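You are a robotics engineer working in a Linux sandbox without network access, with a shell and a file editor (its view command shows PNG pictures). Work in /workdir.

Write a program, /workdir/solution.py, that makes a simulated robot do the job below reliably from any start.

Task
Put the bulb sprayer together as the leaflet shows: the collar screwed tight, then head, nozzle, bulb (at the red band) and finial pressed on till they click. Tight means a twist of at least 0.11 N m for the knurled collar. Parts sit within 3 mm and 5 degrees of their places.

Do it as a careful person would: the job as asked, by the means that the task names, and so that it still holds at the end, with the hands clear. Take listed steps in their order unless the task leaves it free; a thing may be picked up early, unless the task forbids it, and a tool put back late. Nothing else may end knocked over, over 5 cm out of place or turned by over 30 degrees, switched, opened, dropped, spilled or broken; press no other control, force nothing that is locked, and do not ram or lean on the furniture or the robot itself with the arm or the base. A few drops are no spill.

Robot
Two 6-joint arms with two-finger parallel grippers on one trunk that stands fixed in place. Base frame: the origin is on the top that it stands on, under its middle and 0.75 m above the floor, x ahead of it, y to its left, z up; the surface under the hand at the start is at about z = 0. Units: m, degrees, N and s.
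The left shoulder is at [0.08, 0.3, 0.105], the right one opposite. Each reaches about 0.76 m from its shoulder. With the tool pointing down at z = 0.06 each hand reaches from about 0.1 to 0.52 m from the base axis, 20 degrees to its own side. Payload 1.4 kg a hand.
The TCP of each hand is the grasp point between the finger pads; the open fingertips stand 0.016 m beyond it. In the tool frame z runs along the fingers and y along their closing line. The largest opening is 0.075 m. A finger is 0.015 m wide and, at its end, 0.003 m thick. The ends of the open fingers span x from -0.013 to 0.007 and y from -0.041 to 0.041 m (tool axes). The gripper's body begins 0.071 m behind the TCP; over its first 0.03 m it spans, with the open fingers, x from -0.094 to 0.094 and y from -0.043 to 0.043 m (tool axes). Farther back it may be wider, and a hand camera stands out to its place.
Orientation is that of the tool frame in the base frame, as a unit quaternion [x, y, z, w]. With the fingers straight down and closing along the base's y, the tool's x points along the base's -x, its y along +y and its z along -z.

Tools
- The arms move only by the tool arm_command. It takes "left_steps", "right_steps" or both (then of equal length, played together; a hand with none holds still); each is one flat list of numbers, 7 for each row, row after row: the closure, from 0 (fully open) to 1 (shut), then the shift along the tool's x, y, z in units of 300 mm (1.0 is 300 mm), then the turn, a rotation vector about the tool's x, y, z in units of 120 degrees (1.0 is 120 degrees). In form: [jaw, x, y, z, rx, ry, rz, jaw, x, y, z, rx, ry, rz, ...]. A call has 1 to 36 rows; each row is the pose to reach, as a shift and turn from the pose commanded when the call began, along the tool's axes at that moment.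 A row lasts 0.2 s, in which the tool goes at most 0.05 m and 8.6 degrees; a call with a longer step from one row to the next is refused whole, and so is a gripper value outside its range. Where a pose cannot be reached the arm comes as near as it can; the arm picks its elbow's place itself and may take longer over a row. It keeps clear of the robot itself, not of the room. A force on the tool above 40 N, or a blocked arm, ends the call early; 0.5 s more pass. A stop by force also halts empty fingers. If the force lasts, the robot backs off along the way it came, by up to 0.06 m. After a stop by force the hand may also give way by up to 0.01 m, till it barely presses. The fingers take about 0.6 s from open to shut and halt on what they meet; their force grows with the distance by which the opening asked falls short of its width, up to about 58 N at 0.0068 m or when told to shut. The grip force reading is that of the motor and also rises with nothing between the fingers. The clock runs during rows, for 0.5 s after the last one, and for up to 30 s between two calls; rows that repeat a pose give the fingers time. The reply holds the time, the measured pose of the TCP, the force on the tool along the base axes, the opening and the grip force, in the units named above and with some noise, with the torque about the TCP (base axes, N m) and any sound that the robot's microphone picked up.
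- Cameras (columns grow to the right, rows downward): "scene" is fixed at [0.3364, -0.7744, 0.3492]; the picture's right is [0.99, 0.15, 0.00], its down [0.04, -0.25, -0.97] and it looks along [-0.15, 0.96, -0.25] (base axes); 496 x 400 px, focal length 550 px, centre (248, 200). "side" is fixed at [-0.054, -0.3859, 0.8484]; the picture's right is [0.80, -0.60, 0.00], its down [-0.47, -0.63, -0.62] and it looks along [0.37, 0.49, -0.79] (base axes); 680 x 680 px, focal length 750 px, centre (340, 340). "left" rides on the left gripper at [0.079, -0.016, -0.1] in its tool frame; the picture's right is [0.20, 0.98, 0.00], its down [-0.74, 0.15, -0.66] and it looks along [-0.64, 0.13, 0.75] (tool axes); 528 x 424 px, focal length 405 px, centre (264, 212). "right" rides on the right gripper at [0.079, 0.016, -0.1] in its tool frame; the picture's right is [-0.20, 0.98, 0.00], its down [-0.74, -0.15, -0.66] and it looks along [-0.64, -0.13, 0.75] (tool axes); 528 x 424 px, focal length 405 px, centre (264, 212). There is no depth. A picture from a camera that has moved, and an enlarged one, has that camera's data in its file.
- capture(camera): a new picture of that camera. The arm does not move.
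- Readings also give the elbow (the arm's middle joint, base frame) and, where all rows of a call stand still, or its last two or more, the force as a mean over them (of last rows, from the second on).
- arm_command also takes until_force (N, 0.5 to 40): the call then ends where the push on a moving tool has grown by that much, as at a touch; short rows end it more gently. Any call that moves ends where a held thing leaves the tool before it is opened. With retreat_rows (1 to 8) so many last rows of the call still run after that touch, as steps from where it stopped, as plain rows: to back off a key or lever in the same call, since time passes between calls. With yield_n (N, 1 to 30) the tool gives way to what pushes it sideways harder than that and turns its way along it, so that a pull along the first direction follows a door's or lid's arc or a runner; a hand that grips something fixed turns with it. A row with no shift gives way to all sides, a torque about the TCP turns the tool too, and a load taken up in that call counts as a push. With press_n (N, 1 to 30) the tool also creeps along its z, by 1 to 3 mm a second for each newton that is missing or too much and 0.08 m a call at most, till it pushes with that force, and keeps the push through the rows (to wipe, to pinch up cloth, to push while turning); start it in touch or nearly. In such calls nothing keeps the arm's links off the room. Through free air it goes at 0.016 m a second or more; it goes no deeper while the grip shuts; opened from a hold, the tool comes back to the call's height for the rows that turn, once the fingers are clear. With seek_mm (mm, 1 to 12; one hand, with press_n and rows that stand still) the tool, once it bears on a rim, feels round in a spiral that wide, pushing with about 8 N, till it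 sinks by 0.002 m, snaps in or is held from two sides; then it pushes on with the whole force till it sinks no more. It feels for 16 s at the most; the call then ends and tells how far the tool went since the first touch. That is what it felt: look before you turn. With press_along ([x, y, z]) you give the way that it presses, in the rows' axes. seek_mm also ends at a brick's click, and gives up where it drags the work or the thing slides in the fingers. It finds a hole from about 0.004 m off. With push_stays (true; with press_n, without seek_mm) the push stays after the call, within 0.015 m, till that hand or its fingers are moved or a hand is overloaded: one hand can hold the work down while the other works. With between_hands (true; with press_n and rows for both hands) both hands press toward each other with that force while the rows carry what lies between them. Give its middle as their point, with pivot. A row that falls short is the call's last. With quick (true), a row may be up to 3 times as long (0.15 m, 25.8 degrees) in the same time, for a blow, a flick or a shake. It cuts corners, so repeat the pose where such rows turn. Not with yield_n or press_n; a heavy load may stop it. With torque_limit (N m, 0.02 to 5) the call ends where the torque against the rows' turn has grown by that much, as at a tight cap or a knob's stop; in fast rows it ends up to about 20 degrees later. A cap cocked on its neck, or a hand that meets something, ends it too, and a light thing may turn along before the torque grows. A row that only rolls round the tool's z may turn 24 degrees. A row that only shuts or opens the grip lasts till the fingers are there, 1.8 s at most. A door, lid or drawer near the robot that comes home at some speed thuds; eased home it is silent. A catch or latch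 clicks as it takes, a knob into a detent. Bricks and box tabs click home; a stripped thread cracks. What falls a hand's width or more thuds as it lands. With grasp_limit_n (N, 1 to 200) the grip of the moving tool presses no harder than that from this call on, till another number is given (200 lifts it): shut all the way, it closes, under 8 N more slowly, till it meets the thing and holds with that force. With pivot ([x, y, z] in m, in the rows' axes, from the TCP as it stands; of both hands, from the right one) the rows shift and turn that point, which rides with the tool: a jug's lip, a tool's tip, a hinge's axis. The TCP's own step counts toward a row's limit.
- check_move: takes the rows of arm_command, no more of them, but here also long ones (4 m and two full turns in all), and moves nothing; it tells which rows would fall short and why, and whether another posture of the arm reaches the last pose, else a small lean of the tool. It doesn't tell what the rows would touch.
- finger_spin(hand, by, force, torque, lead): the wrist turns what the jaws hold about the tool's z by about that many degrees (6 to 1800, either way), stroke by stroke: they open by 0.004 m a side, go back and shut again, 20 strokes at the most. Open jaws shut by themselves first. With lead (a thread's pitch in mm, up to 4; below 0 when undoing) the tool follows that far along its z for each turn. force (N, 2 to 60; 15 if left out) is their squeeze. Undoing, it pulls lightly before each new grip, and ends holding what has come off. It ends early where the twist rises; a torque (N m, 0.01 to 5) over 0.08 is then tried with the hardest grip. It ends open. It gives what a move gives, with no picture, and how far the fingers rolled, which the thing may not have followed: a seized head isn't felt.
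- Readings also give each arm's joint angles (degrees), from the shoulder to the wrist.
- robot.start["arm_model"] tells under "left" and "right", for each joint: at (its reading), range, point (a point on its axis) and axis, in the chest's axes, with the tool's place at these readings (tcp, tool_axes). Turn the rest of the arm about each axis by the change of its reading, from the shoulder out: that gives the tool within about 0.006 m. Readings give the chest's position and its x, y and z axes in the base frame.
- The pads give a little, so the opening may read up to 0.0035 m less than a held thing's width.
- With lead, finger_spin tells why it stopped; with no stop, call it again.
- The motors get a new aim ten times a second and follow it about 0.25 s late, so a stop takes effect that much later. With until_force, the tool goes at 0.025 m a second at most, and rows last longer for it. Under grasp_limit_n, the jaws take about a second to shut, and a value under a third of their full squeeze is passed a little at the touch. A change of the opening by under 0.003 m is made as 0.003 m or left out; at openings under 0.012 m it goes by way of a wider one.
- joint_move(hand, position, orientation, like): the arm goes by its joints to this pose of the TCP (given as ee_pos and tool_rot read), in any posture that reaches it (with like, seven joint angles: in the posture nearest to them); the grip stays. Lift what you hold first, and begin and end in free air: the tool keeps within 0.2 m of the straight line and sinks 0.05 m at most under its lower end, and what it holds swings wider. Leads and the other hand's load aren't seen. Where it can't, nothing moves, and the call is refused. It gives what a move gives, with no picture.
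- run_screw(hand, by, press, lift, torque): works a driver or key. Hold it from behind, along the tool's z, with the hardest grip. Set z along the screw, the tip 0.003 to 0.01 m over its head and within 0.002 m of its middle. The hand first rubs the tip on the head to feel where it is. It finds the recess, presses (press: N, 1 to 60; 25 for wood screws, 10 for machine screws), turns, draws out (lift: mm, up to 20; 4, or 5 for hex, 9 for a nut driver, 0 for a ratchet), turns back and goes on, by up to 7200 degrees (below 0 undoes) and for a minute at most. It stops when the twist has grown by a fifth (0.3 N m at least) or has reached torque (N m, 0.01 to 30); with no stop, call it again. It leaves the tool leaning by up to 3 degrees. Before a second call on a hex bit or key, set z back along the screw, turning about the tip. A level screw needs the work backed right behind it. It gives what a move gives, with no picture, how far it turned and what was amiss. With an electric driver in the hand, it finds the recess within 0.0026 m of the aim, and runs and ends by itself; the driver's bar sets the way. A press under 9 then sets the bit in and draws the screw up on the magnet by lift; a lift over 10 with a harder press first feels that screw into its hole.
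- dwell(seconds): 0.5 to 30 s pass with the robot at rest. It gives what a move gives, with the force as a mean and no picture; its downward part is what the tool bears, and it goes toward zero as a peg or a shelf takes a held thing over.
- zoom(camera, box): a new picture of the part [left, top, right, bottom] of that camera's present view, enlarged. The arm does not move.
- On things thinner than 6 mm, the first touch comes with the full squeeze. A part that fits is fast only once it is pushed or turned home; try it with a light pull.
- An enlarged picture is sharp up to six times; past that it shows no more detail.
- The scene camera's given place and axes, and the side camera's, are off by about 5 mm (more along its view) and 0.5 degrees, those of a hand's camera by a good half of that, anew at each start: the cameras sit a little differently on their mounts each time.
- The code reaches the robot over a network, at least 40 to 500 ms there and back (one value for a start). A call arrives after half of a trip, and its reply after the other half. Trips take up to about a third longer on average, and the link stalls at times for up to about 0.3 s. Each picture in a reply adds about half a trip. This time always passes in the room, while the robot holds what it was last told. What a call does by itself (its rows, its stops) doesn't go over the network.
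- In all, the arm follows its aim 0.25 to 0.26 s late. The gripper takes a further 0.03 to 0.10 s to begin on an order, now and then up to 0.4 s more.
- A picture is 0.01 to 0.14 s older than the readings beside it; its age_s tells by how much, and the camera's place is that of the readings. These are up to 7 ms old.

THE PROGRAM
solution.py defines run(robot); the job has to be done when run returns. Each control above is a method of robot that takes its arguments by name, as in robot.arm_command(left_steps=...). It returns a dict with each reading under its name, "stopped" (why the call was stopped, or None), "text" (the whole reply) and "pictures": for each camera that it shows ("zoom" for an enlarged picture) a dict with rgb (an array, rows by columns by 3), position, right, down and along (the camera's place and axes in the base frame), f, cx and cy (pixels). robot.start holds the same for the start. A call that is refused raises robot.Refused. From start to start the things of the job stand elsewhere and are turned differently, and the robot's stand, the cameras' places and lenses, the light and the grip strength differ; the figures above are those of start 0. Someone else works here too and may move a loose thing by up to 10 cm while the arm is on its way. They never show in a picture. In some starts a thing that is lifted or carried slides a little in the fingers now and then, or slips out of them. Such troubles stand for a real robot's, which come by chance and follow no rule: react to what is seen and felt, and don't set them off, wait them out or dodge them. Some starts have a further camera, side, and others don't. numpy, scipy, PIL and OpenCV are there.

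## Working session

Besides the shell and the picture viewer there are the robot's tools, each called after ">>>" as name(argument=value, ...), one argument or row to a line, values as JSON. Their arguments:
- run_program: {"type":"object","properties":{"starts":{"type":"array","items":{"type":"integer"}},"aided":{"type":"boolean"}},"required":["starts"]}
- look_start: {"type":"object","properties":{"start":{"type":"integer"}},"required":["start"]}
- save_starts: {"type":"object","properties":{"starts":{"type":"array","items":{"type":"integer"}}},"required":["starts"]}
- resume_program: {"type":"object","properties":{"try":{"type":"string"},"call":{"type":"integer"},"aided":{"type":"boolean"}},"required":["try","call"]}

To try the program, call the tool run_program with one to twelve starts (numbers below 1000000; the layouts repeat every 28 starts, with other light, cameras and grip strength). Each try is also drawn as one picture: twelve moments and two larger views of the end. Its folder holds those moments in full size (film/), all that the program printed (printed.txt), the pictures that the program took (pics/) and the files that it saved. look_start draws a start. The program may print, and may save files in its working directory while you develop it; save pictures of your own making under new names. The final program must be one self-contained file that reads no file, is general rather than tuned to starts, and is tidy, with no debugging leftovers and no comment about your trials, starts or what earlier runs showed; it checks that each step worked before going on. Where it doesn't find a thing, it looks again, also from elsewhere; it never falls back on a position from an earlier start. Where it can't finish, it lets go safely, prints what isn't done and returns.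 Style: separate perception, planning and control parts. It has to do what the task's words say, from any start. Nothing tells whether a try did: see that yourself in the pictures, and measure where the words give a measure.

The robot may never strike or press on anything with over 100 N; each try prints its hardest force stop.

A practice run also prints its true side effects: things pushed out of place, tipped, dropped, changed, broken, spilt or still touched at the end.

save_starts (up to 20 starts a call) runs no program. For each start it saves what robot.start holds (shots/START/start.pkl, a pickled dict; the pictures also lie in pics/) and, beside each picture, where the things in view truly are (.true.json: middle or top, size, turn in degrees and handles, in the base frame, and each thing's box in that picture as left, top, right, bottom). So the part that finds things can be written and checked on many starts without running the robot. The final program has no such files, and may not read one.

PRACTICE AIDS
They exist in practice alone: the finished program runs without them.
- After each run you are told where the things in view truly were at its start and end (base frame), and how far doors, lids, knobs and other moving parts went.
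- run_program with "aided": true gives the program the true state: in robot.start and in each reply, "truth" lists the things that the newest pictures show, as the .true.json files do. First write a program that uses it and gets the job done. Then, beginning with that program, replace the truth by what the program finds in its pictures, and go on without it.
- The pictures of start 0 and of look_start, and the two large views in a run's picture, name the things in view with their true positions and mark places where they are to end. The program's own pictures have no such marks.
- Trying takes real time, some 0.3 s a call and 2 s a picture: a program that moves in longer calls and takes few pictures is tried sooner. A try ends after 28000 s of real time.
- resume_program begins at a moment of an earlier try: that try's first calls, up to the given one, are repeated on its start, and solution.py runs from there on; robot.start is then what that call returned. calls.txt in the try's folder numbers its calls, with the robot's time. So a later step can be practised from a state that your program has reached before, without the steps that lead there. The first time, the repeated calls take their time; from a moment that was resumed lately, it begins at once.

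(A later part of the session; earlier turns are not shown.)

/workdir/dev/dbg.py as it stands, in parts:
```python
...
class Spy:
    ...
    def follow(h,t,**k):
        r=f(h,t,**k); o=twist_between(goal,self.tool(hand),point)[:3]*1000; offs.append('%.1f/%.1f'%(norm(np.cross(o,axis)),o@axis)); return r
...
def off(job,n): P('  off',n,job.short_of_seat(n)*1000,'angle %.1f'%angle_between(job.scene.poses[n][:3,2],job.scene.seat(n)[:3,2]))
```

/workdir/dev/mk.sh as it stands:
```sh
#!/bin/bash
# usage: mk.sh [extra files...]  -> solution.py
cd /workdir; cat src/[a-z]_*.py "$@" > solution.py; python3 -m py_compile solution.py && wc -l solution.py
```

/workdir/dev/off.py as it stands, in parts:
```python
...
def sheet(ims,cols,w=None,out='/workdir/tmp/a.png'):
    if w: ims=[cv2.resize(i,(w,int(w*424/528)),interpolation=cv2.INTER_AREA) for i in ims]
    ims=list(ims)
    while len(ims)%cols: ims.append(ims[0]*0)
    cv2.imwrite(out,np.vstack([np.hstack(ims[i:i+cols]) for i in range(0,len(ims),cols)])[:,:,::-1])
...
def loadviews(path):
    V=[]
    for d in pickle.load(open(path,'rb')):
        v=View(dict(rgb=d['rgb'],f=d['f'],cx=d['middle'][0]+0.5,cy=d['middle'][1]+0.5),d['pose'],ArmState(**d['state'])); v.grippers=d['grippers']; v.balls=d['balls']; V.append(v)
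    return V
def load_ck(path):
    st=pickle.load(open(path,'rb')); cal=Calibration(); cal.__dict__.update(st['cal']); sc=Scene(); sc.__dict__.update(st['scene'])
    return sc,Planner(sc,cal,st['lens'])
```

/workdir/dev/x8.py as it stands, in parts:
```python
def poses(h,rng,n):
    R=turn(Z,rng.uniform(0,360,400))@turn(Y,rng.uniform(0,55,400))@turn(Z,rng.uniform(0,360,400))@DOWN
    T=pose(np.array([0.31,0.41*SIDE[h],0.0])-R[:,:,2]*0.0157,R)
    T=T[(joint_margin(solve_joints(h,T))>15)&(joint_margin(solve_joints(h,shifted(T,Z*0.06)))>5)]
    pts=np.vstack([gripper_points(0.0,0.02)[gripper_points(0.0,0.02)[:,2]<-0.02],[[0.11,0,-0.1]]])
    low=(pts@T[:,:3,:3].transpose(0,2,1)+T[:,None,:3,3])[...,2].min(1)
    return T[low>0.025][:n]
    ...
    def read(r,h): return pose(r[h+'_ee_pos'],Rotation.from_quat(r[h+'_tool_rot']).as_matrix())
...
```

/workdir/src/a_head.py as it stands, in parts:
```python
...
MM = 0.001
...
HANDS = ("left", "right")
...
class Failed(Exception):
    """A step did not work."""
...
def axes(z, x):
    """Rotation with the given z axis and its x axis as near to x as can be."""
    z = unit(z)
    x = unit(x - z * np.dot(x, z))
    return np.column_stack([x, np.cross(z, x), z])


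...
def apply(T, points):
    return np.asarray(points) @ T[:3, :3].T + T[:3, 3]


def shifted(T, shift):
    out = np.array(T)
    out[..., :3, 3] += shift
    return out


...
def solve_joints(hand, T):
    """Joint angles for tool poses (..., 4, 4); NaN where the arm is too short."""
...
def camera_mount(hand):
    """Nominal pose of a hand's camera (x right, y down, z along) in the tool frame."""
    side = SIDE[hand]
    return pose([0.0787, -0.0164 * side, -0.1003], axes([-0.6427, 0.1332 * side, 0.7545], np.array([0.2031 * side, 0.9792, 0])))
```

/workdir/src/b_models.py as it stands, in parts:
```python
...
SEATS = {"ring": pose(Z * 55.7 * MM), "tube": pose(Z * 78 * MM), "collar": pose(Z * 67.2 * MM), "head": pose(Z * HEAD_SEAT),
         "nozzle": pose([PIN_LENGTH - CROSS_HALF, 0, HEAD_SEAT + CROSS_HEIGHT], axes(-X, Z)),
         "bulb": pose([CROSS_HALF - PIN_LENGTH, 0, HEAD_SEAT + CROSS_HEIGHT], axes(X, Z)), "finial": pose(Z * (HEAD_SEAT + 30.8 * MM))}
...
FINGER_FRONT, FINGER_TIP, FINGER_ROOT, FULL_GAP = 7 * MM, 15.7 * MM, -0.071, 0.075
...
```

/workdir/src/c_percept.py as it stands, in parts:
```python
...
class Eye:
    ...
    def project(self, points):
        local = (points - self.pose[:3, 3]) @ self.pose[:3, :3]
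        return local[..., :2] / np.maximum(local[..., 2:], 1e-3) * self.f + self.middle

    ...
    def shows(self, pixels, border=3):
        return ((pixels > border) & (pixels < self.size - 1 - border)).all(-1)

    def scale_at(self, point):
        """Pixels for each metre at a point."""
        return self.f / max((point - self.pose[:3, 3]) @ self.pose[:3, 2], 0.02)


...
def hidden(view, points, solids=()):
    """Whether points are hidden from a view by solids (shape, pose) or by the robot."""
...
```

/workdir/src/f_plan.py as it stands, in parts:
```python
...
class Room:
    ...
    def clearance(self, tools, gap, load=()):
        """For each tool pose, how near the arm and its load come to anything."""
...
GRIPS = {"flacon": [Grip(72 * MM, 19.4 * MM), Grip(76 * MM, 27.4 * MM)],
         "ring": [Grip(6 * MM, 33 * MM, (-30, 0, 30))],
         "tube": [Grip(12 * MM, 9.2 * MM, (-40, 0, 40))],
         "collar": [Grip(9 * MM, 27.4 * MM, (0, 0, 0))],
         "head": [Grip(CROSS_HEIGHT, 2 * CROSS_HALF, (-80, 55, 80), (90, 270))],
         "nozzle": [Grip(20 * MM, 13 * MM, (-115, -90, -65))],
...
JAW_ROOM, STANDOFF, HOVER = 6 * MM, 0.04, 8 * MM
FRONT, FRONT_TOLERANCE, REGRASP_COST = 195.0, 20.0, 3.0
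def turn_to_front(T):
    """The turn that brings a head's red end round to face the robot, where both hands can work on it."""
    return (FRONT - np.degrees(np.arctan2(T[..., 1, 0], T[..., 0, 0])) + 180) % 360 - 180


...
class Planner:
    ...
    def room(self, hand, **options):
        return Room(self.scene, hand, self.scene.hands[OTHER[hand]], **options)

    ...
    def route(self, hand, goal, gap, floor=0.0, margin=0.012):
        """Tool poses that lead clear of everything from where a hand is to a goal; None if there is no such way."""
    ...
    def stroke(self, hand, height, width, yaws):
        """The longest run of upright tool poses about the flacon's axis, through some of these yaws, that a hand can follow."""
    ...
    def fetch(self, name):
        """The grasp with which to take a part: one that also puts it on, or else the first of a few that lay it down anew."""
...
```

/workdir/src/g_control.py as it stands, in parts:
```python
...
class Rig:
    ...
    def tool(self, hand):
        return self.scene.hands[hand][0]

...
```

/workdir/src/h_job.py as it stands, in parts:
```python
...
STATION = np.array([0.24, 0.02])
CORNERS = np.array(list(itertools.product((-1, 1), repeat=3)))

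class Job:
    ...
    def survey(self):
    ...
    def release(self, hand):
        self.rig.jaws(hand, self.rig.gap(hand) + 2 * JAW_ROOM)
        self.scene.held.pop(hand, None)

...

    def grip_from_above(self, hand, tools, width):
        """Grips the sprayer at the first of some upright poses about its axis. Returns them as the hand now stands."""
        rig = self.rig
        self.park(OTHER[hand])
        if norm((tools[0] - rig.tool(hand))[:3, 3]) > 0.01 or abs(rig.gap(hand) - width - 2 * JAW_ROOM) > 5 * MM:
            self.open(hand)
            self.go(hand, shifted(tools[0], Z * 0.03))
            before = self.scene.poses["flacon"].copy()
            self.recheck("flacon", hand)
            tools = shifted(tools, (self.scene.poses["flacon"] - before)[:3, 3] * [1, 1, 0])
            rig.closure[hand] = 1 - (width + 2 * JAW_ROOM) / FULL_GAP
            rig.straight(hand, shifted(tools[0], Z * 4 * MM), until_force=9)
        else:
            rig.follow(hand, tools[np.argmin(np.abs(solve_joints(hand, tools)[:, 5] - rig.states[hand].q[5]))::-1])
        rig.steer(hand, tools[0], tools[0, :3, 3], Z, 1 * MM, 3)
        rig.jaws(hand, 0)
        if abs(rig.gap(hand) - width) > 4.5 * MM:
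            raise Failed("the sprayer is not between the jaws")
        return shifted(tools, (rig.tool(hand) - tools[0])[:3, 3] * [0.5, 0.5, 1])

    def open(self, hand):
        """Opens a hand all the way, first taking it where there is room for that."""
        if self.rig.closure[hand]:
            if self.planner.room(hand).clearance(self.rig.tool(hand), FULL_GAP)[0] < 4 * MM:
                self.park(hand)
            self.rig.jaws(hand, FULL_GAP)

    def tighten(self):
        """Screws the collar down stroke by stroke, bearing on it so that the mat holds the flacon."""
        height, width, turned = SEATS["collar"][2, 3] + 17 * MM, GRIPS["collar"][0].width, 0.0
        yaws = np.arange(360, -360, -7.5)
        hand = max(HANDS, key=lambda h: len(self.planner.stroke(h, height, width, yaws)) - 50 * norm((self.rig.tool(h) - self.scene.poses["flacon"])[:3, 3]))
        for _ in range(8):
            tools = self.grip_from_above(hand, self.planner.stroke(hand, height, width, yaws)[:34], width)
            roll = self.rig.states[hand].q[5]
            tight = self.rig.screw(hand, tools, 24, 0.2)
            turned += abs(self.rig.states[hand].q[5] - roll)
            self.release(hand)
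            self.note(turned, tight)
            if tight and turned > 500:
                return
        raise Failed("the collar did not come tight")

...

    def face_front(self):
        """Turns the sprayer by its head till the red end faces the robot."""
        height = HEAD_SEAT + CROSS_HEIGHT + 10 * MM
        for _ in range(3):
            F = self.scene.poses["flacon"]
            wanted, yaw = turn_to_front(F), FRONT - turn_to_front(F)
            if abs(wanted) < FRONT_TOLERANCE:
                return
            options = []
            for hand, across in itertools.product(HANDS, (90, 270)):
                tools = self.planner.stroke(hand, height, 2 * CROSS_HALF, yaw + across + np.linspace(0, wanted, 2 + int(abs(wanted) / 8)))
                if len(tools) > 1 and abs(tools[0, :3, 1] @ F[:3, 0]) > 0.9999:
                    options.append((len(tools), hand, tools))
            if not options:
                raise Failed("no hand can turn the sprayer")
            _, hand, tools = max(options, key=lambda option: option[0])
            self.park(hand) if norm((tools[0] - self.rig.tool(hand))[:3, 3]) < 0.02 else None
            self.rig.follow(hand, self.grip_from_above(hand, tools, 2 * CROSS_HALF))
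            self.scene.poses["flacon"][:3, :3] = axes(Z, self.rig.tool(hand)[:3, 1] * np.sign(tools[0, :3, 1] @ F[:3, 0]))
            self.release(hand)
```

```bash
cd /workdir; cat dev/dbg.py dev/x7.py dev/full.py dev/res.py dev/off.py tmp/p1.py tmp/p2.py tmp/fits.py; nproc
```

```text
# ---------------- dev hooks
import os,pickle,time,glob
np.set_printoptions(precision=1,suppress=True,linewidth=200)
G=dict(n=0,calls=0,truth={},job=None,verbose=True,t0=time.time())
def P(*a):
    with open('log.txt','a') as f: print(*a,file=f)
import threading
def watchdog(seconds):
    def bark():
        print('WATCHDOG',flush=True); import faulthandler,sys; faulthandler.dump_traceback(file=sys.stdout); os._exit(3)
    if G.get('dog'): G['dog'].cancel()
    G['dog']=threading.Timer(seconds,bark); G['dog'].daemon=True; G['dog'].start()
watchdog(420)
def _draw(view,bodies,others=()):
    im=view.rgb.copy(); solids=[s for b in bodies for s in b.solids()]+list(others)
    for b,c in zip(bodies,[(0,255,0),(0,255,255),(255,0,255)]):
        for u in Outline(view,b,solids,160).pixels: cv2.circle(im,tuple(int(x) for x in np.rint(u*16)),13,c,-1,cv2.LINE_AA,4)
    return im
def _name(b): return [n for n,s in SHAPES.items() if s is b.members[0][0]][0]
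_fit=fit_bodies
def fit_bodies(views,bodies,others=(),**k):
    before=[b.pose for b in bodies]; vb=[v.pose for v in views]
    _fit(views,bodies,others,**k); G['n']+=1
    if not G['verbose']: return
    P('  fit%03d'%G['n'],*['%s d%s a%.1f s%.2f c%.2f n%d;'%(_name(b),twist_between(p,b.pose,b.centre)[:3]*1000,np.degrees(norm(twist_between(p,b.pose,b.centre)[3:])),b.support,b.colour,b.count) for b,p in zip(bodies,before)],
      'views',*[twist_between(p,v.pose,bodies[0].centre)[:3]*1000 for p,v in zip(vb[1:],views[1:])])
    cv2.imwrite('fit%03d_%s.jpg'%(G['n'],_name(bodies[0])),np.hstack([_draw(v,bodies,others) for v in views[:4]])[:,:,::-1])
class Spy:
    def __init__(s,robot): s._r=robot; s.start=robot.start; s.Refused=robot.Refused; s._note(robot.start)
    def _note(s,r):
        for t in r.get('truth') or []: G['truth'][t['name'].split()[-1]]=t
    def __getattr__(s,name):
        def f(**k):
            G['calls']+=1
            try: r=getattr(s._r,name)(**k)
            except s._r.Refused as e: P('REFUSED',name,e); G['calls']-=1; raise
            s._note(r)
            if name not in('zoom','capture'):
                extra=[l[:90] if 'changed by as much' in l else l for l in r['text'].split('\n') if l and not l.startswith(('left_','right_','time_s','chest','left joints','right joints','stops so far'))]
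                opts={a:b for a,b in k.items() if not a.endswith('_steps') and a not in('position','orientation','press_along')}
                if (opts and opts!={'until_force':9}) or extra or r['stopped']:
                    hs=[k['hand']] if 'hand' in k else [h for h in HANDS if h+'_steps' in k]
                    P('   #%d %.0fs'%(G['calls'],r['time_s']),name,opts,*['%s F%s T%s gap%.1f'%(h[0],np.array(r[h+'_ft_force']),r[h+'_ft_torque'],r[h+'_finger_gap']*1000) for h in hs],'STOP' if r['stopped'] else '',' | '.join(extra)[:400])
            return r
        return f
def truth_rel(*names):
    T=G['truth']; f=np.array(T['flacon']['centre'])-Z*0.039
    P('  TRUTH flacon',f*1000,T['flacon']['yaw'],T['flacon']['tilt'],*['%s %s y%s t%s;'%(n,(np.array(T[n]['centre'])-f)*1000,T[n]['yaw'],T[n]['tilt']) for n in names if n in T])
def from_truth(job):
    T=G['truth']; sc=job.scene; B=sc.board; tb=T['board']; M=B@inverse(pose([*tb['centre'][:2],BOARD_TOP],turn(Z,tb['yaw']+90)))
    sc.poses['tube']=B@pose(np.array([45,220,63])*MM); sc.poses['nozzle']=B@pose(np.array([-45,-228,14])*MM,axes(Y,Z)); sc.poses['bulb']=B@pose(np.array([65,-142.5,20])*MM,axes(-Y,Z))
    for n in ['flacon','ring','collar','head','finial']:
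        S=SHAPES[n]; c=apply(M,T[n]['centre']); t=T[n]['tilt']; best=(-1,None)
        W=[v for v in job.views if v.shows(v.project(c),25)]
        for R in [turn(Z,a)@turn(X,t)@turn(Z,f) for a in (range(0,360,10) if t%180 else [0]) for f in ((0,180) if n=='head' else (0,))]:
            b=Body([(S,np.eye(4))],pose(c-R@S.centre,R),information(3*MM,5 if t%180 else 0.1),reach=4*MM)
            s=np.sum([colour_match(v,b,[]) for v in W[:4]],0); s=s[1]/max(s[0],1)
            if s>best[0]: best=(s,b)
        b=best[1]; first=[v.pose for v in W]
        if t%180: fit_bodies(W[:4],[b])
        for v,p in zip(W,first): v.pose=p
        sc.poses[n]=shifted(b.pose,-Z*Room(sc,'left').ground(apply(b.pose,S.hull)).min())
def save(job,tag):
    st=dict(cal=job.calibration.__dict__,scene=job.scene.__dict__,closure=job.rig.closure,ways=job.rig.ways,calls=G['calls'],n=G['n'],truth=G['truth'],
            lens={h:job.planner.lenses[h] for h in HANDS},extra=G.get('extra'))
    pickle.dump(st,open('ck_%s.pkl'%tag,'wb')); P('== checkpoint',tag,'call',G['calls'],'real %.0fs'%(time.time()-G['t0']))
def restore(robot,path):
    st=pickle.load(open(path,'rb')); robot.start=dict(robot.start,pictures=st['lens']); job=Job(robot)
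    job.calibration.__dict__.update(st['cal']); job.scene.__dict__.update(st['scene']); job.rig.closure=st['closure']; job.rig.ways=st['ways']
    G.update(calls=st['calls'],n=st['n'],extra=st.get('extra')); G['truth']=dict(st['truth'],**G['truth']); job.rig.update(); return job
def dump_views(views,name):
    pickle.dump([dict(rgb=v.rgb,f=v.f,middle=v.middle,pose=v.pose,grippers=v.grippers,balls=v.balls,state=v.state.__dict__) for v in views],open(name,'wb'))
_steer=Rig.steer
def steer(self,hand,goal,point,axis,within,steps=7):
    offs=[]; f=self.follow
    def follow(h,t,**k):
        r=f(h,t,**k); o=twist_between(goal,self.tool(hand),point)[:3]*1000; offs.append('%.1f/%.1f'%(norm(np.cross(o,axis)),o@axis)); return r
    self.follow=follow
    try: _steer(self,hand,goal,point,axis,within,steps)
    finally: del self.follow
    P('  steer',*offs)
Rig.steer=steer
def off(job,n): P('  off',n,job.short_of_seat(n)*1000,'angle %.1f'%angle_between(job.scene.poses[n][:3,2],job.scene.seat(n)[:3,2]))
import traceback
def tr(job,*n):
    job.rig.robot.capture(camera='scene'); truth_rel(*n)
def refind(job,n,h):
    sc=job.scene; keep=dict(sc.poses); job.park(h); job.rig.robot.capture(camera='scene'); job.rig.look(h); from_truth(job); T=sc.poses[n]; sc.poses.clear(); sc.poses.update(keep); sc.poses[n]=T
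def get(job,n):
    sc,rig,pl=job.scene,job.rig,job.planner
    for k in range(4):
        t=time.time(); p=pl.fetch(n); P(n,p.hand,'lean %.0f'%np.degrees(np.arctan2(np.hypot(*p.grasp[:2,2])*np.sign(p.grasp[2,0]),-p.grasp[2,2])),'LAY' if p.lay is not None else '','%.0fs'%(time.time()-t))
        try: job.take(n,p)
        except Failed as e: P(e); refind(job,n,p.hand); continue
        if n=='tube': rig.straight(p.hand,shifted(rig.tool(p.hand),Z*(TRAVEL[n]+HOVER)))
        if p.lay is None: return p.hand
        job.lay(p.hand,p.lay)
def step(job,n):
    sc,rig,pl=job.scene,job.rig,job.planner
    if n=='flacon':
        for k in range(3):
            spot=pl.free_spots('flacon',STATION,1,0.02)[0]; F=sc.poses['flacon']
            if norm((spot-F[:3,3])[:2])<0.03: return
            p=pl.move('flacon',[(0,pose(spot,F[:3,:3]))])
            try: job.take('flacon',p); job.lay(p.hand,p.lay); return
            except Failed as e: P(e); refind(job,n,p.hand)
    if n=='screw': job.tighten(); return
    if n=='front': job.face_front(); tr(job,'head'); return
    h=get(job,n); job.present(h,n); job.line_up(h,n); off(job,n); job.enter(h,n); off(job,n); way=-sc.seat(n)[:3,2]
    if n in('ring','tube','collar'): pass
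    else:
        job.measure(h,n); off(job,n); tr(job,n,'head')
        P('CLICK',rig.push(h,way,sc.poses[n][:3,3],30,sc.holder('flacon'))); off(job,n); tr(job,n,'head'); job.measure(h,n); off(job,n)
    job.settle(h,n); tr(job,n)
def _trace(self,force,offs,commands):
    P('    push %.1f'%force,*['%s %s lead %s F%s'%(o[:3]*1000,np.degrees(o[3:]),c-self.states[h].q,self.force(h)) for o,(h,c) in zip(offs,commands.items())])
Rig.trace=_trace
Job.note=lambda job,*a:(P('note',*a),tr(job,'collar'))
STEPS=['flacon','ring','tube','collar','screw','head','front','nozzle','bulb','finial']
def run(robot):
    watchdog(800)
    robot=Spy(robot); job=Job(robot)
    job.survey(); P('board',job.calibration.board*[1000,1000,1],job.calibration.misfit,len(job.calibration.sights)); dump_views(job.views,'survey.pkl')
    from_truth(job); save(job,'survey')
    for n in STEPS:
        try: step(job,n)
        except Exception: P(traceback.format_exc()[-600:]); return
        save(job,n)
    for h in HANDS: job.park(h)
def run(robot):
    watchdog(400)
    robot=Spy(robot); job=restore(robot,'/workdir/runs/024_start0/ck_collar.pkl'); job.views=[]
    for n in STEPS[4:]:
        try: step(job,n)
        except Exception: P(traceback.format_exc()[-600:]); return
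        save(job,n)
    for h in HANDS: job.park(h)
# offline helpers
import os,sys,glob,pickle,json,time
os.environ.setdefault('OPENBLAS_NUM_THREADS','1')
for f in sorted(glob.glob('/workdir/src/[a-z]_*.py')): exec(compile(open(f).read(),f,'exec'))
np.set_printoptions(precision=4,suppress=True,linewidth=170)
def oldviews(run):
    L=pickle.load(open(run+'/log.pkl','rb')); V=[]; last={}; way={}
    for e in L:
        h=e['cam']; p=e['pic']; G=pose(p['position'],axes(p['along'],np.asarray(p['right']))); v=View(p,G,None); v.given=G; v.hand=h; q=solve_joints(h,v.given@inverse(camera_mount(h)))
        w=way.get(h,np.zeros(6)); d=q-last.get(h,q); w=np.where(np.abs(d)>0.5,np.sign(d),w); way[h]=w; last[h]=q
        v.state=ArmState(h,q,w,e['st'][h+'_finger_gap']); v.tag=e['tag']; v.truth=e['st'].get('truth'); V.append(v)
    return V
def draw(view,bodies,others=(),k=1):
    im=cv2.resize(view.rgb,None,fx=k,fy=k,interpolation=cv2.INTER_CUBIC); solids=[s for b in bodies for s in b.solids()]+list(others)
    for b,c in zip(bodies,[(0,255,0),(0,255,255),(255,0,255),(255,255,0)]*5):
        o=Outline(view,b,solids,160)
        for u in (o.pixels+0.5)*k-0.5: cv2.circle(im,tuple(int(x) for x in np.rint(u*16)),14,c,-1,cv2.LINE_AA,4)
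    return im
def sheet(ims,cols,w=None,out='/workdir/tmp/a.png'):
    if w: ims=[cv2.resize(i,(w,int(w*424/528)),interpolation=cv2.INTER_AREA) for i in ims]
    ims=list(ims)
    while len(ims)%cols: ims.append(ims[0]*0)
    cv2.imwrite(out,np.vstack([np.hstack(ims[i:i+cols]) for i in range(0,len(ims),cols)])[:,:,::-1])
def label(im,t): cv2.putText(im,t,(3,20),0,0.6,(0,0,0),4); cv2.putText(im,t,(3,20),0,0.6,(255,255,0),1); return im
def loadviews(path):
    V=[]
    for d in pickle.load(open(path,'rb')):
        v=View(dict(rgb=d['rgb'],f=d['f'],cx=d['middle'][0]+0.5,cy=d['middle'][1]+0.5),d['pose'],ArmState(**d['state'])); v.grippers=d['grippers']; v.balls=d['balls']; V.append(v)
    return V
def load_ck(path):
    st=pickle.load(open(path,'rb')); cal=Calibration(); cal.__dict__.update(st['cal']); sc=Scene(); sc.__dict__.update(st['scene'])
    return sc,Planner(sc,cal,st['lens'])
exec(open('dev/off.py').read())
def truth(s):
    T={}
    for f in glob.glob(f'shots/{s}/pics/*.true.json'):
        for t in json.load(open(f))['things']: T[t['name'].split()[-1]]=t
    return T
LENS=pickle.load(open('shots/9/start.pkl','rb'))['pictures']
def world(s,seed=0):
    T=truth(s); sc=Scene(); rng=np.random.default_rng(s+100*seed); b=T['board']; sc.board=pose([*b['centre'][:2],BOARD_TOP],turn(Z,b['yaw']+90))
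    B=sc.board
    sc.poses['tube']=B@pose(np.array([45,220,63])*MM); sc.poses['nozzle']=B@pose(np.array([-45,-228,14])*MM,axes(Y,Z)); sc.poses['bulb']=B@pose(np.array([65,-142.5,20])*MM,axes(-Y,Z))
    for n in ['flacon','ring','collar','head','finial']:
        if n not in T: continue
        R=turn(Z,rng.uniform(0,360))@turn(X,T[n]['tilt'] if n!='ring' else 0)
        P=pose(np.array(T[n]['centre'])-R@SHAPES[n].centre,R); g=Room(sc,'left').ground(apply(P,SHAPES[n].hull)).min()
        sc.poses[n]=shifted(P,-Z*g)
    for h in HANDS: sc.hands[h]=(Planner.parking(h),FULL_GAP)
    return sc,Planner(sc,Calibration(),LENS)
def desc(p,sc,n):
    if p is None: return None
    lean=np.degrees(np.arctan2(p.grasp[2,0],-p.grasp[2,2])); T=sc.poses[n]@p.grasp
    return '%s lean %d tilt %d%s'%(p.hand[0],round(lean),angle_between(T[:3,2],-Z),'' if p.lay is None else ' LAY')
if __name__=='__main__':
  print(Planner.parking('left'))
  for s in range(0,28):
    sc,pl=world(s); out=[]; t0=time.time()
    spot=pl.free_spots('flacon',np.array([0.24,0.02]),1,0.02)[0]; F=sc.poses['flacon']
    p=pl.move('flacon',[(0,pose(spot,turn(Z,a)@F[:3,:3])) for a in (0,-45,45)]); out.append(desc(p,sc,'flacon')); sc.poses['flacon']=pose(spot,turn(Z,180))
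    for n in SEATS:
        if n not in sc.poses: sc.fitted.append(n); continue
        for k in range(3):
            try: p=pl.fetch(n)
            except Failed as e: out.append(n+' FAIL'); break
            out.append(n[:2]+':'+desc(p,sc,n))
            if p.lay is None: break
            sc.poses[n]=p.lay
        del sc.poses[n]; sc.fitted.append(n)
    print(s,spot[:2].round(2),' | '.join(map(str,out)).replace('lean ','').replace(' tilt ','/'),'%.0fs'%(time.time()-t0),flush=True)
exec(open('tmp/p1.py').read().split("if __name__")[0])
def lean(g): return round(np.degrees(np.arctan2(np.hypot(*g[:2,2])*np.sign(g[2,0]),-g[2,2])))
for yaw in map(int,sys.argv[1:]):
    sc,pl=world(9); sc.poses['flacon']=pose([0.24,0.02,BOARD_TOP],turn(Z,yaw))
    for n in ['ring','tube','collar','head']: del sc.poses[n]; sc.fitted.append(n)
    out=[]
    for n in ['nozzle','bulb']:
        t=time.time()
        try:
            p=pl.fetch(n); sc.held[p.hand]=(n,inverse(p.grasp)); sc.put(p.hand,pl.parking(p.hand),p.width)
            S,b=pl.bracing(p.hand,n); H=sc.poses['flacon']@b.grasp
            out.append('%s %s%s lean %d z%s | hold z%s x%s cost %.1f %.0fs'%(n,p.hand[0],'' if p.lay is None else 'LAY',lean(p.grasp),S[:3,2].round(1),H[:3,2].round(1),H[:3,0].round(1),pl.last_cost,time.time()-t))
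        except Failed as e: out.append(str(e))
        sc.held={}; sc.poses.pop(n); sc.fitted.append(n)
    print(yaw,*out,sep='\n   ',flush=True)
import cv2,numpy as np,glob,sys
d=glob.glob('runs/'+sys.argv[1]+'*')[0]+'/'
ims=[cv2.imread(glob.glob(d+'fit%03d*'%int(k))[0]) for k in sys.argv[2:]]
T=[i[:,k:k+528] for i in ims for k in range(0,i.shape[1],528)]
while len(T)%4: T.append(T[0]*0)
cv2.imwrite('tmp/a.png',cv2.resize(np.vstack([np.hstack(T[i:i+4]) for i in range(0,len(T),4)]),None,fx=0.72,fy=0.72,interpolation=cv2.INTER_AREA))
2
```

```bash
cd /workdir; python3 - <<'E'
s=open('src/h_job.py').read()
i=s.index('    def face_front(self):')
s=s[:i]+'''    def face_front(self):
        """Turns the sprayer by its collar till the head's red end faces the robot."""
        for _ in range(3):
            F = self.scene.poses["flacon"]
            wanted, yaw = turn_to_front(F), FRONT - turn_to_front(F)
            if abs(wanted) < FRONT_TOLERANCE:
                return
            options = []
            for hand, across in itertools.product(HANDS, (0, 180)):
                tools = self.planner.stroke(hand, COLLAR_HEIGHT, COLLAR_WIDTH, yaw + across + np.linspace(0, wanted, 2 + int(abs(wanted) / 8)))
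                if len(tools) > 1 and abs(tools[0, :3, 0] @ F[:3, 0]) > 0.9999:
                    options.append((len(tools), hand, tools))
            if not options:
                raise Failed("no hand can turn the sprayer")
            _, hand, tools = max(options, key=lambda option: option[0])
            self.rig.follow(hand, self.grip_from_above(hand, tools))
            self.scene.poses["flacon"][:3, :3] = axes(Z, self.rig.tool(hand)[:3, 0] * np.sign(tools[0, :3, 0] @ F[:3, 0]))
            self.release(hand)
'''
s=s.replace('''    def grip_from_above(self, hand, tools, width):
        """Grips the sprayer at the first of some upright poses about its axis. Returns them as the hand now stands."""
        rig = self.rig
''','''    def grip_from_above(self, hand, tools):
        """Grips the collar at the first of some upright poses about its axis. Returns them as the hand now stands."""
        rig, width = self.rig, COLLAR_WIDTH
''')
s=s.replace('''        height, width, turned = SEATS["collar"][2, 3] + 17 * MM, GRIPS["collar"][0].width, 0.0
''','''        height, width, turned = COLLAR_HEIGHT, COLLAR_WIDTH, 0.0
''').replace("self.planner.stroke(hand, height, width, yaws)[:34], width)","self.planner.stroke(hand, height, width, yaws)[:34])")
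s=s.replace('''CORNERS = np.array''','''COLLAR_HEIGHT, COLLAR_WIDTH = SEATS["collar"][2, 3] + 17 * MM, GRIPS["collar"][0].width
CORNERS = np.array''')
open('src/h_job.py','w').write(s)
E
sed -i 's/watchdog(400)/watchdog(700)/' dev/res.py
dev/mk.sh dev/dbg.py dev/x7.py dev/res.py
```

```text
1911 solution.py
```

>>> resume_program(
  try="024_start0",
  call=120,
  aided=true,
)

```text
start 0: the program ran to its end; ended at 354 s after 90 calls; force stops 0; side effects: at nozzle is still touched; picture: runs/026_start0/film.png
truly, at the start (base frame, m): cut glass flacon middle [0.268, 0.074, 0.048], turned -116.0 degrees; fluted neck ring middle [0.282, 0.304, 0.013], turned -62.0 degrees; dip tube middle [0.306, 0.242, 0.052], turned -89.0 degrees; knurled collar middle [0.318, 0.152, 0.017], turned -89.0 degrees; spray head middle [0.263, -0.111, 0.017], turned 100.0 degrees; spray nozzle middle [0.225, -0.191, 0.023], turned 167.0 degrees; netted bulb middle [0.335, -0.161, 0.029], turned 93.0 degrees; enamel finial middle [0.18, 0.274, 0.017], turned -1.0 degrees; sprayer leaflet middle [0.523, -0.052, 0.133], turned -88.0 degrees; sprayer kit board middle [0.266, 0.021, 0.036], turned -89.0 degrees
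truly, at the end (base frame, m): cut glass flacon middle [0.248, -0.079, 0.039], turned 135.0 degrees; fluted neck ring middle [0.247, -0.1, 0.03], turned -175.0 degrees; dip tube middle [0.248, -0.097, 0.033], turned 142.0 degrees; knurled collar middle [0.247, -0.113, 0.027], turned 16.0 degrees; spray head middle [0.247, -0.139, 0.019], turned 178.0 degrees; spray nozzle middle [0.329, -0.322, 0.228], turned 169.0 degrees; netted bulb middle [0.366, -0.17, 0.032], turned -176.0 degrees; enamel finial middle [0.223, 0.258, 0.017], turned 171.0 degrees; sprayer leaflet middle [0.523, -0.052, 0.133], turned -88.0 degrees; sprayer kit board middle [0.287, 0.0, 0.036], turned -87.0 degrees
```

```bash
cd /workdir; cut -c1-330 runs/026_start0/log.txt
```

```text
  fit015 flacon d[-3.1 -0.9  2.8] a0.0 s0.46 c0.93 n367; views
  steer 0.7/2.2
   #129 218s arm_command {'torque_limit': 0.2} l F[-0.5 -2.  19. ] T[0.04, 0.0, 0.08] gap26.6  
note 218.62735489368535 False
  TRUTH flacon [232.  21.   9.] -116.0 0 collar [ 0.  0. 78.] y87.0 t0;
  steer
   #136 236s arm_command {'torque_limit': 0.2} l F[-0.8 -1.6 20.7] T[-0.06, 0.15, 0.07] gap27.0  
note 436.40921011918437 False
  TRUTH flacon [233.  21.   9.] -116.0 0 collar [ 0.  0. 77.] y-147.0 t0;
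  steer 1.6/0.2 0.8/-0.4
   #145 256s arm_command {'torque_limit': 0.2} l F[ 1.4 -0.8 18.9] T[0.04, 0.23, 0.08] gap27.0  
note 654.6381591460681 False
  TRUTH flacon [230.  22.   9.] -116.0 0 collar [ 0.  0. 75.] y-18.0 t0;
  steer
   #152 271s arm_command {'torque_limit': 0.2} l F[ 3.5 -2.6  5.1] T[0.01, -0.17, -0.03] gap26.3 STOP stopped in row 6 (left hand): the torque grew by the amount asked; the commanded pose is now the measured one
note 687.9395302828786 True
  TRUTH flacon [231.  22.   9.] -117.0 0 collar [ 0.  0. 75.] y-48.0 t0;
== checkpoint screw call 154 real 155s
head right lean -80  2s
  fit016 head d[0.2 0.9 0.8] a1.2 s0.72 c0.94 n209; views
  steer 0.6/5.3 0.9/3.8 0.4/1.5
  fit017 head d[-0.3 -1.  -0.1] a1.1 s0.64 c0.93 n300; flacon d[-2.2  1.2 -2.5] a0.2 s0.79 c0.98 n183; views [ 0.2 -0.3 -1.5]
  steer 0.8/3.8 0.7/1.4 0.1/0.6
  fit018 head d[-0.1 -0.1 -0. ] a0.3 s0.68 c0.94 n301; flacon d[-0.5  0.6  0. ] a0.2 s0.77 c0.97 n175; views [-0.4  0.6  0.1]
  steer 0.3/0.3
  fit019 head d[-0.  -0.1  0. ] a0.1 s0.70 c0.94 n297; flacon d[-0.3  0.2 -0.2] a0.2 s0.75 c0.98 n173; views [-0.2  0.1  0. ]
  off head [ 0.1 -0.5 15.9] angle 0.4
   #177 309s arm_command {'until_force': 8} r F[-0.6 -1.7  2.7] T[-0.14, 0.03, -0.08] gap37.4  
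  off head [-0.2  0.7 -0.3] angle 0.3
  fit020 head d[-0.  -0.2 -0.1] a0.3 s0.75 c0.95 n283; flacon d[-0.7  0.  -0. ] a0.6 s0.80 c0.99 n84; views [-1.3 -0.7 -1.1]
  off head [ 0.3  0.5 -0.4] angle 0.8
  TRUTH flacon [231.  22.   9.] -117.0 0 head [  0.   1. 104.] y-180.0 t0; head [  0.   1. 104.] y-180.0 t0;
    push 3.8 [-0.1 -0.7 -1.2] [ 0.2 -0.1 -0. ] lead [ 0.1 -0.  -0.2  2.8  0.5 -0.1] F[ 0.5 -1.5  5.2]
    push 3.8 [ 0.1 -0.9 -1.7] [-0.1  0.2  0.1] lead [ 0.4  0.   0.1  4.3  1.3 -0. ] F[-3.2 -4.1  5.2]
    push 7.0 [-0.6 -0.3 -2.3] [-0.1  0.4  0. ] lead [ 0.4  0.2  0.2  6.2  1.6 -0.3] F[ 2.4 -2.6  8.3]
    push 8.4 [-0.9 -0.2 -3.2] [-0.4  0.4  0. ] lead [ 0.3  0.4  0.6  7.3  1.9 -0.3] F[-0.7 -6.   9.8]
    push 11.8 [-1.2 -1.3 -6.7] [-0.3  0.6 -0.1] lead [ 0.3  0.3  0.4  9.6  2.3 -0.5] F[-0.6 -4.1 13.1]
    push 12.0 [-1.4 -0.9 -8.6] [-0.8  0.9  0.2] lead [ 0.3  0.4  1.  10.   2.9 -0.3] F[-1.  -5.7 13.4]
   #187 319s arm_command {} r F[-2.4 -5.  18.5] T[0.12, 0.13, -0.03] gap37.4  heard: snap
    push 17.6 [ -1.4  -1.2 -10. ] [-0.3  0.8  0.2] lead [ 0.5  0.4  1.1 11.9  3.8 -0.7] F[-3.3 -5.5 18.9]
    push 18.1 [ -2.7  -0.3 -12. ] [-0.2  1.   0.1] lead [ 0.4  0.4  1.  14.1  4.2 -1.3] F[-0.4 -7.2 19.5]
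    push 20.3 [ -3.    0.2 -13.2] [-0.2  1.   0.3] lead [ 0.2  0.4  1.2 15.8  4.7 -1.8] F[-2.  -7.1 21.7]
    push 22.8 [ -2.7  -0.3 -13.9] [-0.2  0.9  0.3] lead [ 0.2  0.7  1.4 17.4  5.4 -2.2] F[-4.1 -5.9 24.2]
    push 29.2 [ -2.1  -0.1 -14.8] [-0.1  0.8  0.3] lead [ 0.2  0.6  1.5 19.4  6.  -2.5] F[-5.4 -7.8 30.6]
CLICK False
  off head [ 1.   4.6 -2.8] angle 3.0
  TRUTH flacon [232.  24.  10.] -115.0 1 head [ -1.   1. 102.] y-178.0 t1; head [ -1.   1. 102.] y-178.0 t1;
  fit021 head d[-0.1 -0.6  0.6] a3.9 s0.73 c0.94 n276; flacon d[ 0.8  2.9 -0.6] a0.4 s0.81 c0.98 n81; views [ 0.2  0.1 -1.3]
  off head [-0.2 -0.1 -1.9] angle 0.9
  TRUTH flacon [232.  23.   9.] -115.0 0 head [  0.   0. 102.] y-178.0 t0;
== checkpoint head call 197 real 227s
  TRUTH flacon [232.  23.   9.] -115.0 0 head [  0.   0. 102.] y-178.0 t0;
== checkpoint front call 198 real 227s
nozzle right lean -90  1s
  fit022 nozzle d[0.6 0.5 0.4] a0.1 s0.83 c0.90 n103; views
  steer 0.3/2.6
the nozzle is not between the jaws
^^^^^^^^
  File "solution.py", line 1872, in refind
    sc=job.scene; keep=dict(sc.poses); job.park(h); job.rig.robot.capture(camera='scene'); job.rig.look(h); from_truth(job); T=sc.poses[n]; sc.poses.clear(); sc.poses.update(keep); sc.poses[n]=T
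                                                                                                            ~~~~~~~~~~^^^^^
  File "solution.py", line 1841, in from_truth
    s=np.sum([colour_match(v,b,[]) for v in W[:4]],0); s=s[1]/max(s[0],1)
                                                         ~^^^
IndexError: invalid index to scalar variable.
```

View /workdir/runs/026_start0/film.png

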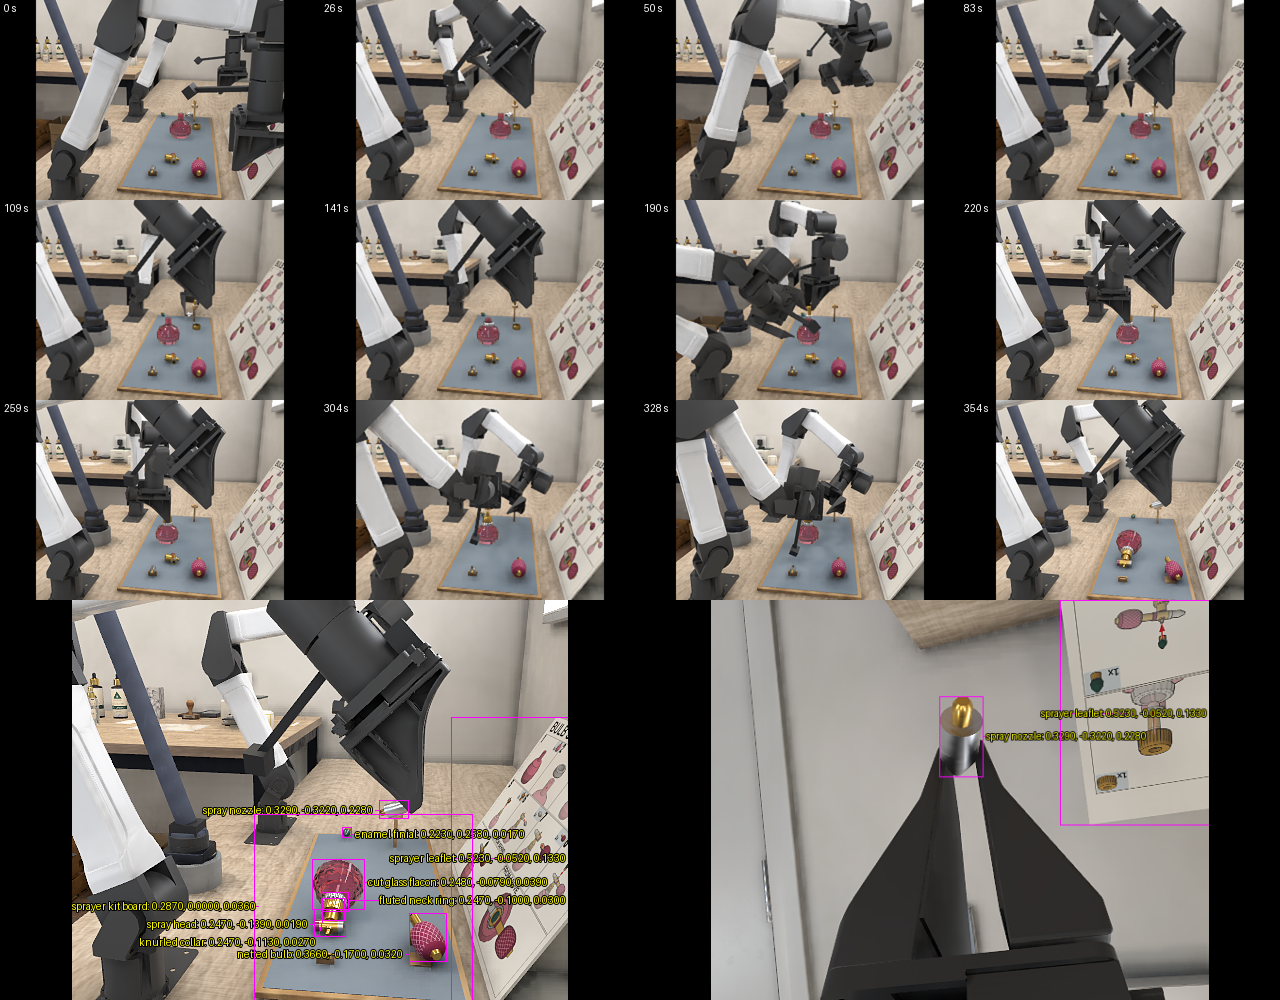

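```bash
cd /workdir; ls runs/026_start0 runs/026_start0/film runs/026_start0/pics | head -70; sed -n '192,215p' runs/026_start0/calls.txt | cut -c1-260
```

```text
runs/026_start0:
calls.txt
ck_front.pkl
ck_head.pkl
ck_screw.pkl
film
film.png
fit015_flacon.jpg
fit016_head.jpg
fit017_head.jpg
fit018_head.jpg
fit019_head.jpg
fit020_head.jpg
fit021_head.jpg
fit022_nozzle.jpg
log.txt
pics
printed.txt
solution.py

runs/026_start0/film:
00_0s.png
01_26s.png
02_50s.png
03_83s.png
04_109s.png
05_141s.png
06_190s.png
07_220s.png
08_259s.png
09_304s.png
10_328s.png
11_354s.png

runs/026_start0/pics:
146_scene.json
146_scene.png
150_zoom.json
150_zoom.png
160_scene.json
160_scene.png
168_scene.json
168_scene.png
178_scene.json
178_scene.png
185_scene.json
185_scene.png
188_zoom.json
188_zoom.png
199_zoom.json
199_zoom.png
200_zoom.json
200_zoom.png
205_zoom.json
205_zoom.png
206_zoom.json
206_zoom.png
208_zoom.json
208_zoom.png
209_zoom.json
209_zoom.png
211_zoom.json
211_zoom.png
212_zoom.json
212_zoom.png
213_scene.json
213_scene.png
227_scene.json
227_scene.png
228_zoom.json
192 326.4 s arm_command
193 326.5 s capture
194 326.6 s zoom
195 326.7 s zoom
196 328.4 s arm_command
197 328.4 s capture
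198 328.6 s capture
199 334.7 s arm_command
200 339.9 s arm_command
201 340.9 s arm_command
202 344.9 s arm_command
203 345.0 s zoom
204 346.4 s arm_command
205 347.8 s arm_command
206 348.6 s arm_command
207 349.6 s arm_command
208 354.2 s arm_command
209 354.3 s capture
210 354.4 s capture
```

```bash
cd /workdir; ls runs/026_start0/pics | grep png | tail -8; cat > tmp/q.py <<'E'
exec(open('dev/off.py').read())
sc,pl=load_ck('runs/026_start0/ck_front.pkl')
T,g=sc.hands['right']; print(T,g,solve_joints('right',T)); print(sc.poses['flacon'])
r=pl.room('right'); print(r.clearance(T,g),r.clearance(T,FULL_GAP))
p=pl.fetch('nozzle'); print(p)
goal=shifted(sc.poses['nozzle']@p.grasp,Z*STANDOFF)
R=pl.route('right',goal,FULL_GAP)
print(np.c_[R[:,:3,3]*1000,r.clearance(R,FULL_GAP)*1000,(R@camera_mount('right'))[:,:3,3]*1000].round(0))
E
timeout 100 python3 tmp/q.py; python3 - <<'E'
import cv2,numpy as np
d='/workdir/runs/026_start0/'
ims=[cv2.imread(d+'film/10_328s.png'),cv2.imread(d+'fit022_nozzle.jpg'),cv2.imread(d+'fit021_head.jpg')]
ims=[cv2.resize(i,(int(i.shape[1]*400/i.shape[0]),400)) for i in ims]
cv2.imwrite('/workdir/tmp/a.png',np.hstack(ims))
E
```

```text
227_scene.png
228_zoom.png
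229_zoom.png
231_scene.png
232_scene.png
237_zoom.png
244_scene.png
245_right.png
[[-0.0118 -0.9999 -0.0124  0.2336]
 [-0.1521 -0.0104  0.9883  0.0079]
 [-0.9883  0.0135 -0.152   0.1044]
 [ 0.      0.      0.      1.    ]] 0.0497 [ 40.4762  -9.1216 156.8856 -44.2453  40.553   -9.5693]
[[-1.      0.0081  0.      0.2348]
 [-0.0081 -1.      0.      0.0223]
 [ 0.      0.      1.      0.009 ]
 [ 0.      0.      0.      1.    ]]
[0.0034] [0.0034]
Pick(hand='right', grasp=array([[ 0.   , -0.   , -1.   ,  0.004],
       [-0.   , -1.   ,  0.   , -0.   ],
       [-1.   ,  0.   , -0.   ,  0.02 ],
       [ 0.   ,  0.   ,  0.   ,  1.   ]]), width=np.float64(0.013000000000000001), lay=None, from_above=True)
[[ 234.    8.  119.   17.  217. -103.   57.]
 [ 234.    8.  134.   17.  217. -103.   72.]
 [ 234.    8.  134.   17.  217. -103.   72.]
 [ 236.    6.  122.   17.  214. -109.   68.]
 [ 237.    2.  109.   15.  210. -116.   65.]
 [ 236.   -4.   96.   17.  205. -125.   64.]
 [ 234.  -12.   84.   22.  200. -135.   63.]
 [ 230.  -23.   73.   20.  195. -146.   64.]
 [ 226.  -35.   63.   20.  189. -158.   67.]
 [ 220.  -50.   55.   27.  184. -172.   72.]
 [ 214.  -66.   49.   21.  178. -186.   79.]
 [ 207.  -84.   45.   18.  173. -200.   88.]
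 [ 200. -104.   44.   17.  169. -215.  100.]
 [ 193. -124.   45.   19.  165. -229.  114.]
 [ 187. -146.   50.   24.  162. -243.  130.]
 [ 180. -167.   57.   15.  160. -256.  148.]
 [ 175. -189.   67.   19.  159. -268.  167.]
 [ 175. -189.   67.   19.  159. -268.  167.]
 [ 187. -189.   67.   17.  172. -268.  167.]
 [ 200. -189.   67.   18.  184. -268.  167.]
 [ 212. -189.   67.   26.  197. -268.  167.]
 [ 225. -189.   67.   35.  209. -268.  167.]]
```

View /workdir/tmp/a.png

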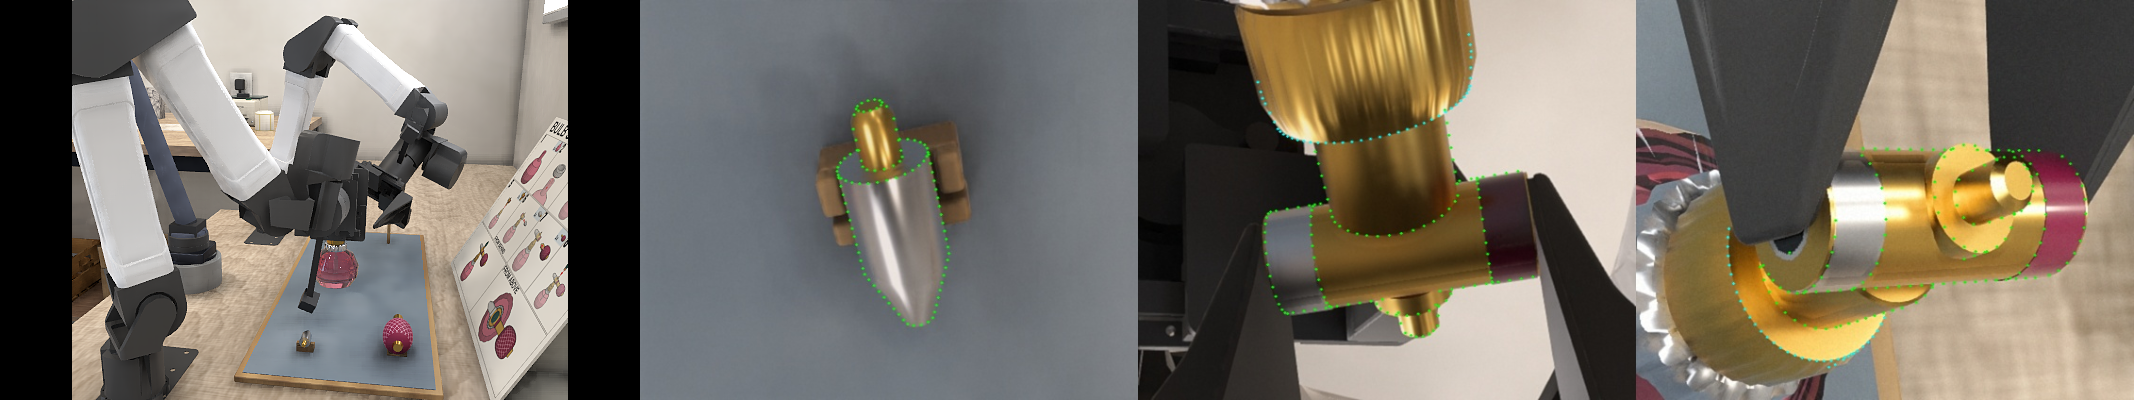

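```bash
cd /workdir; cat > tmp/q.py <<'E'
exec(open('dev/off.py').read())
ims=[]
for run in ['024_start9','024_start0','024_start12','024_start21']:
    V=loadviews(f'runs/{run}/survey.pkl'); sc,pl=load_ck(f'runs/{run}/ck_survey.pkl')
    for k,n in ((1,'nozzle'),(2,'bulb')):
        c=apply(sc.poses[n],Z*0.02)
        W=sorted([v for v in V if v.shows(v.project(c),30) and not hidden(v,c[None])[0]],key=lambda v:-v.scale_at(c))[:2]
        for v in W:
            u=v.project(c); h=0.03*v.scale_at(c); M=np.array([[160/h,0,160-u[0]*160/h],[0,160/h,160-u[1]*160/h]])
            im=cv2.warpAffine(v.rgb,M,(320,320),flags=cv2.INTER_CUBIC); ims.append(im)
sheet(ims,4)
E
timeout 100 python3 tmp/q.py; cp runs/026_start0/fit022_nozzle.jpg tmp/b.jpg; python3 -c "
import cv2
i=cv2.imread('/workdir/runs/026_start0/pics/244_scene.png'); cv2.imwrite('/workdir/tmp/b.png',cv2.resize(i[290:390,200:420],None,fx=5,fy=5,interpolation=cv2.INTER_CUBIC))"
```

```text
(no output)
```

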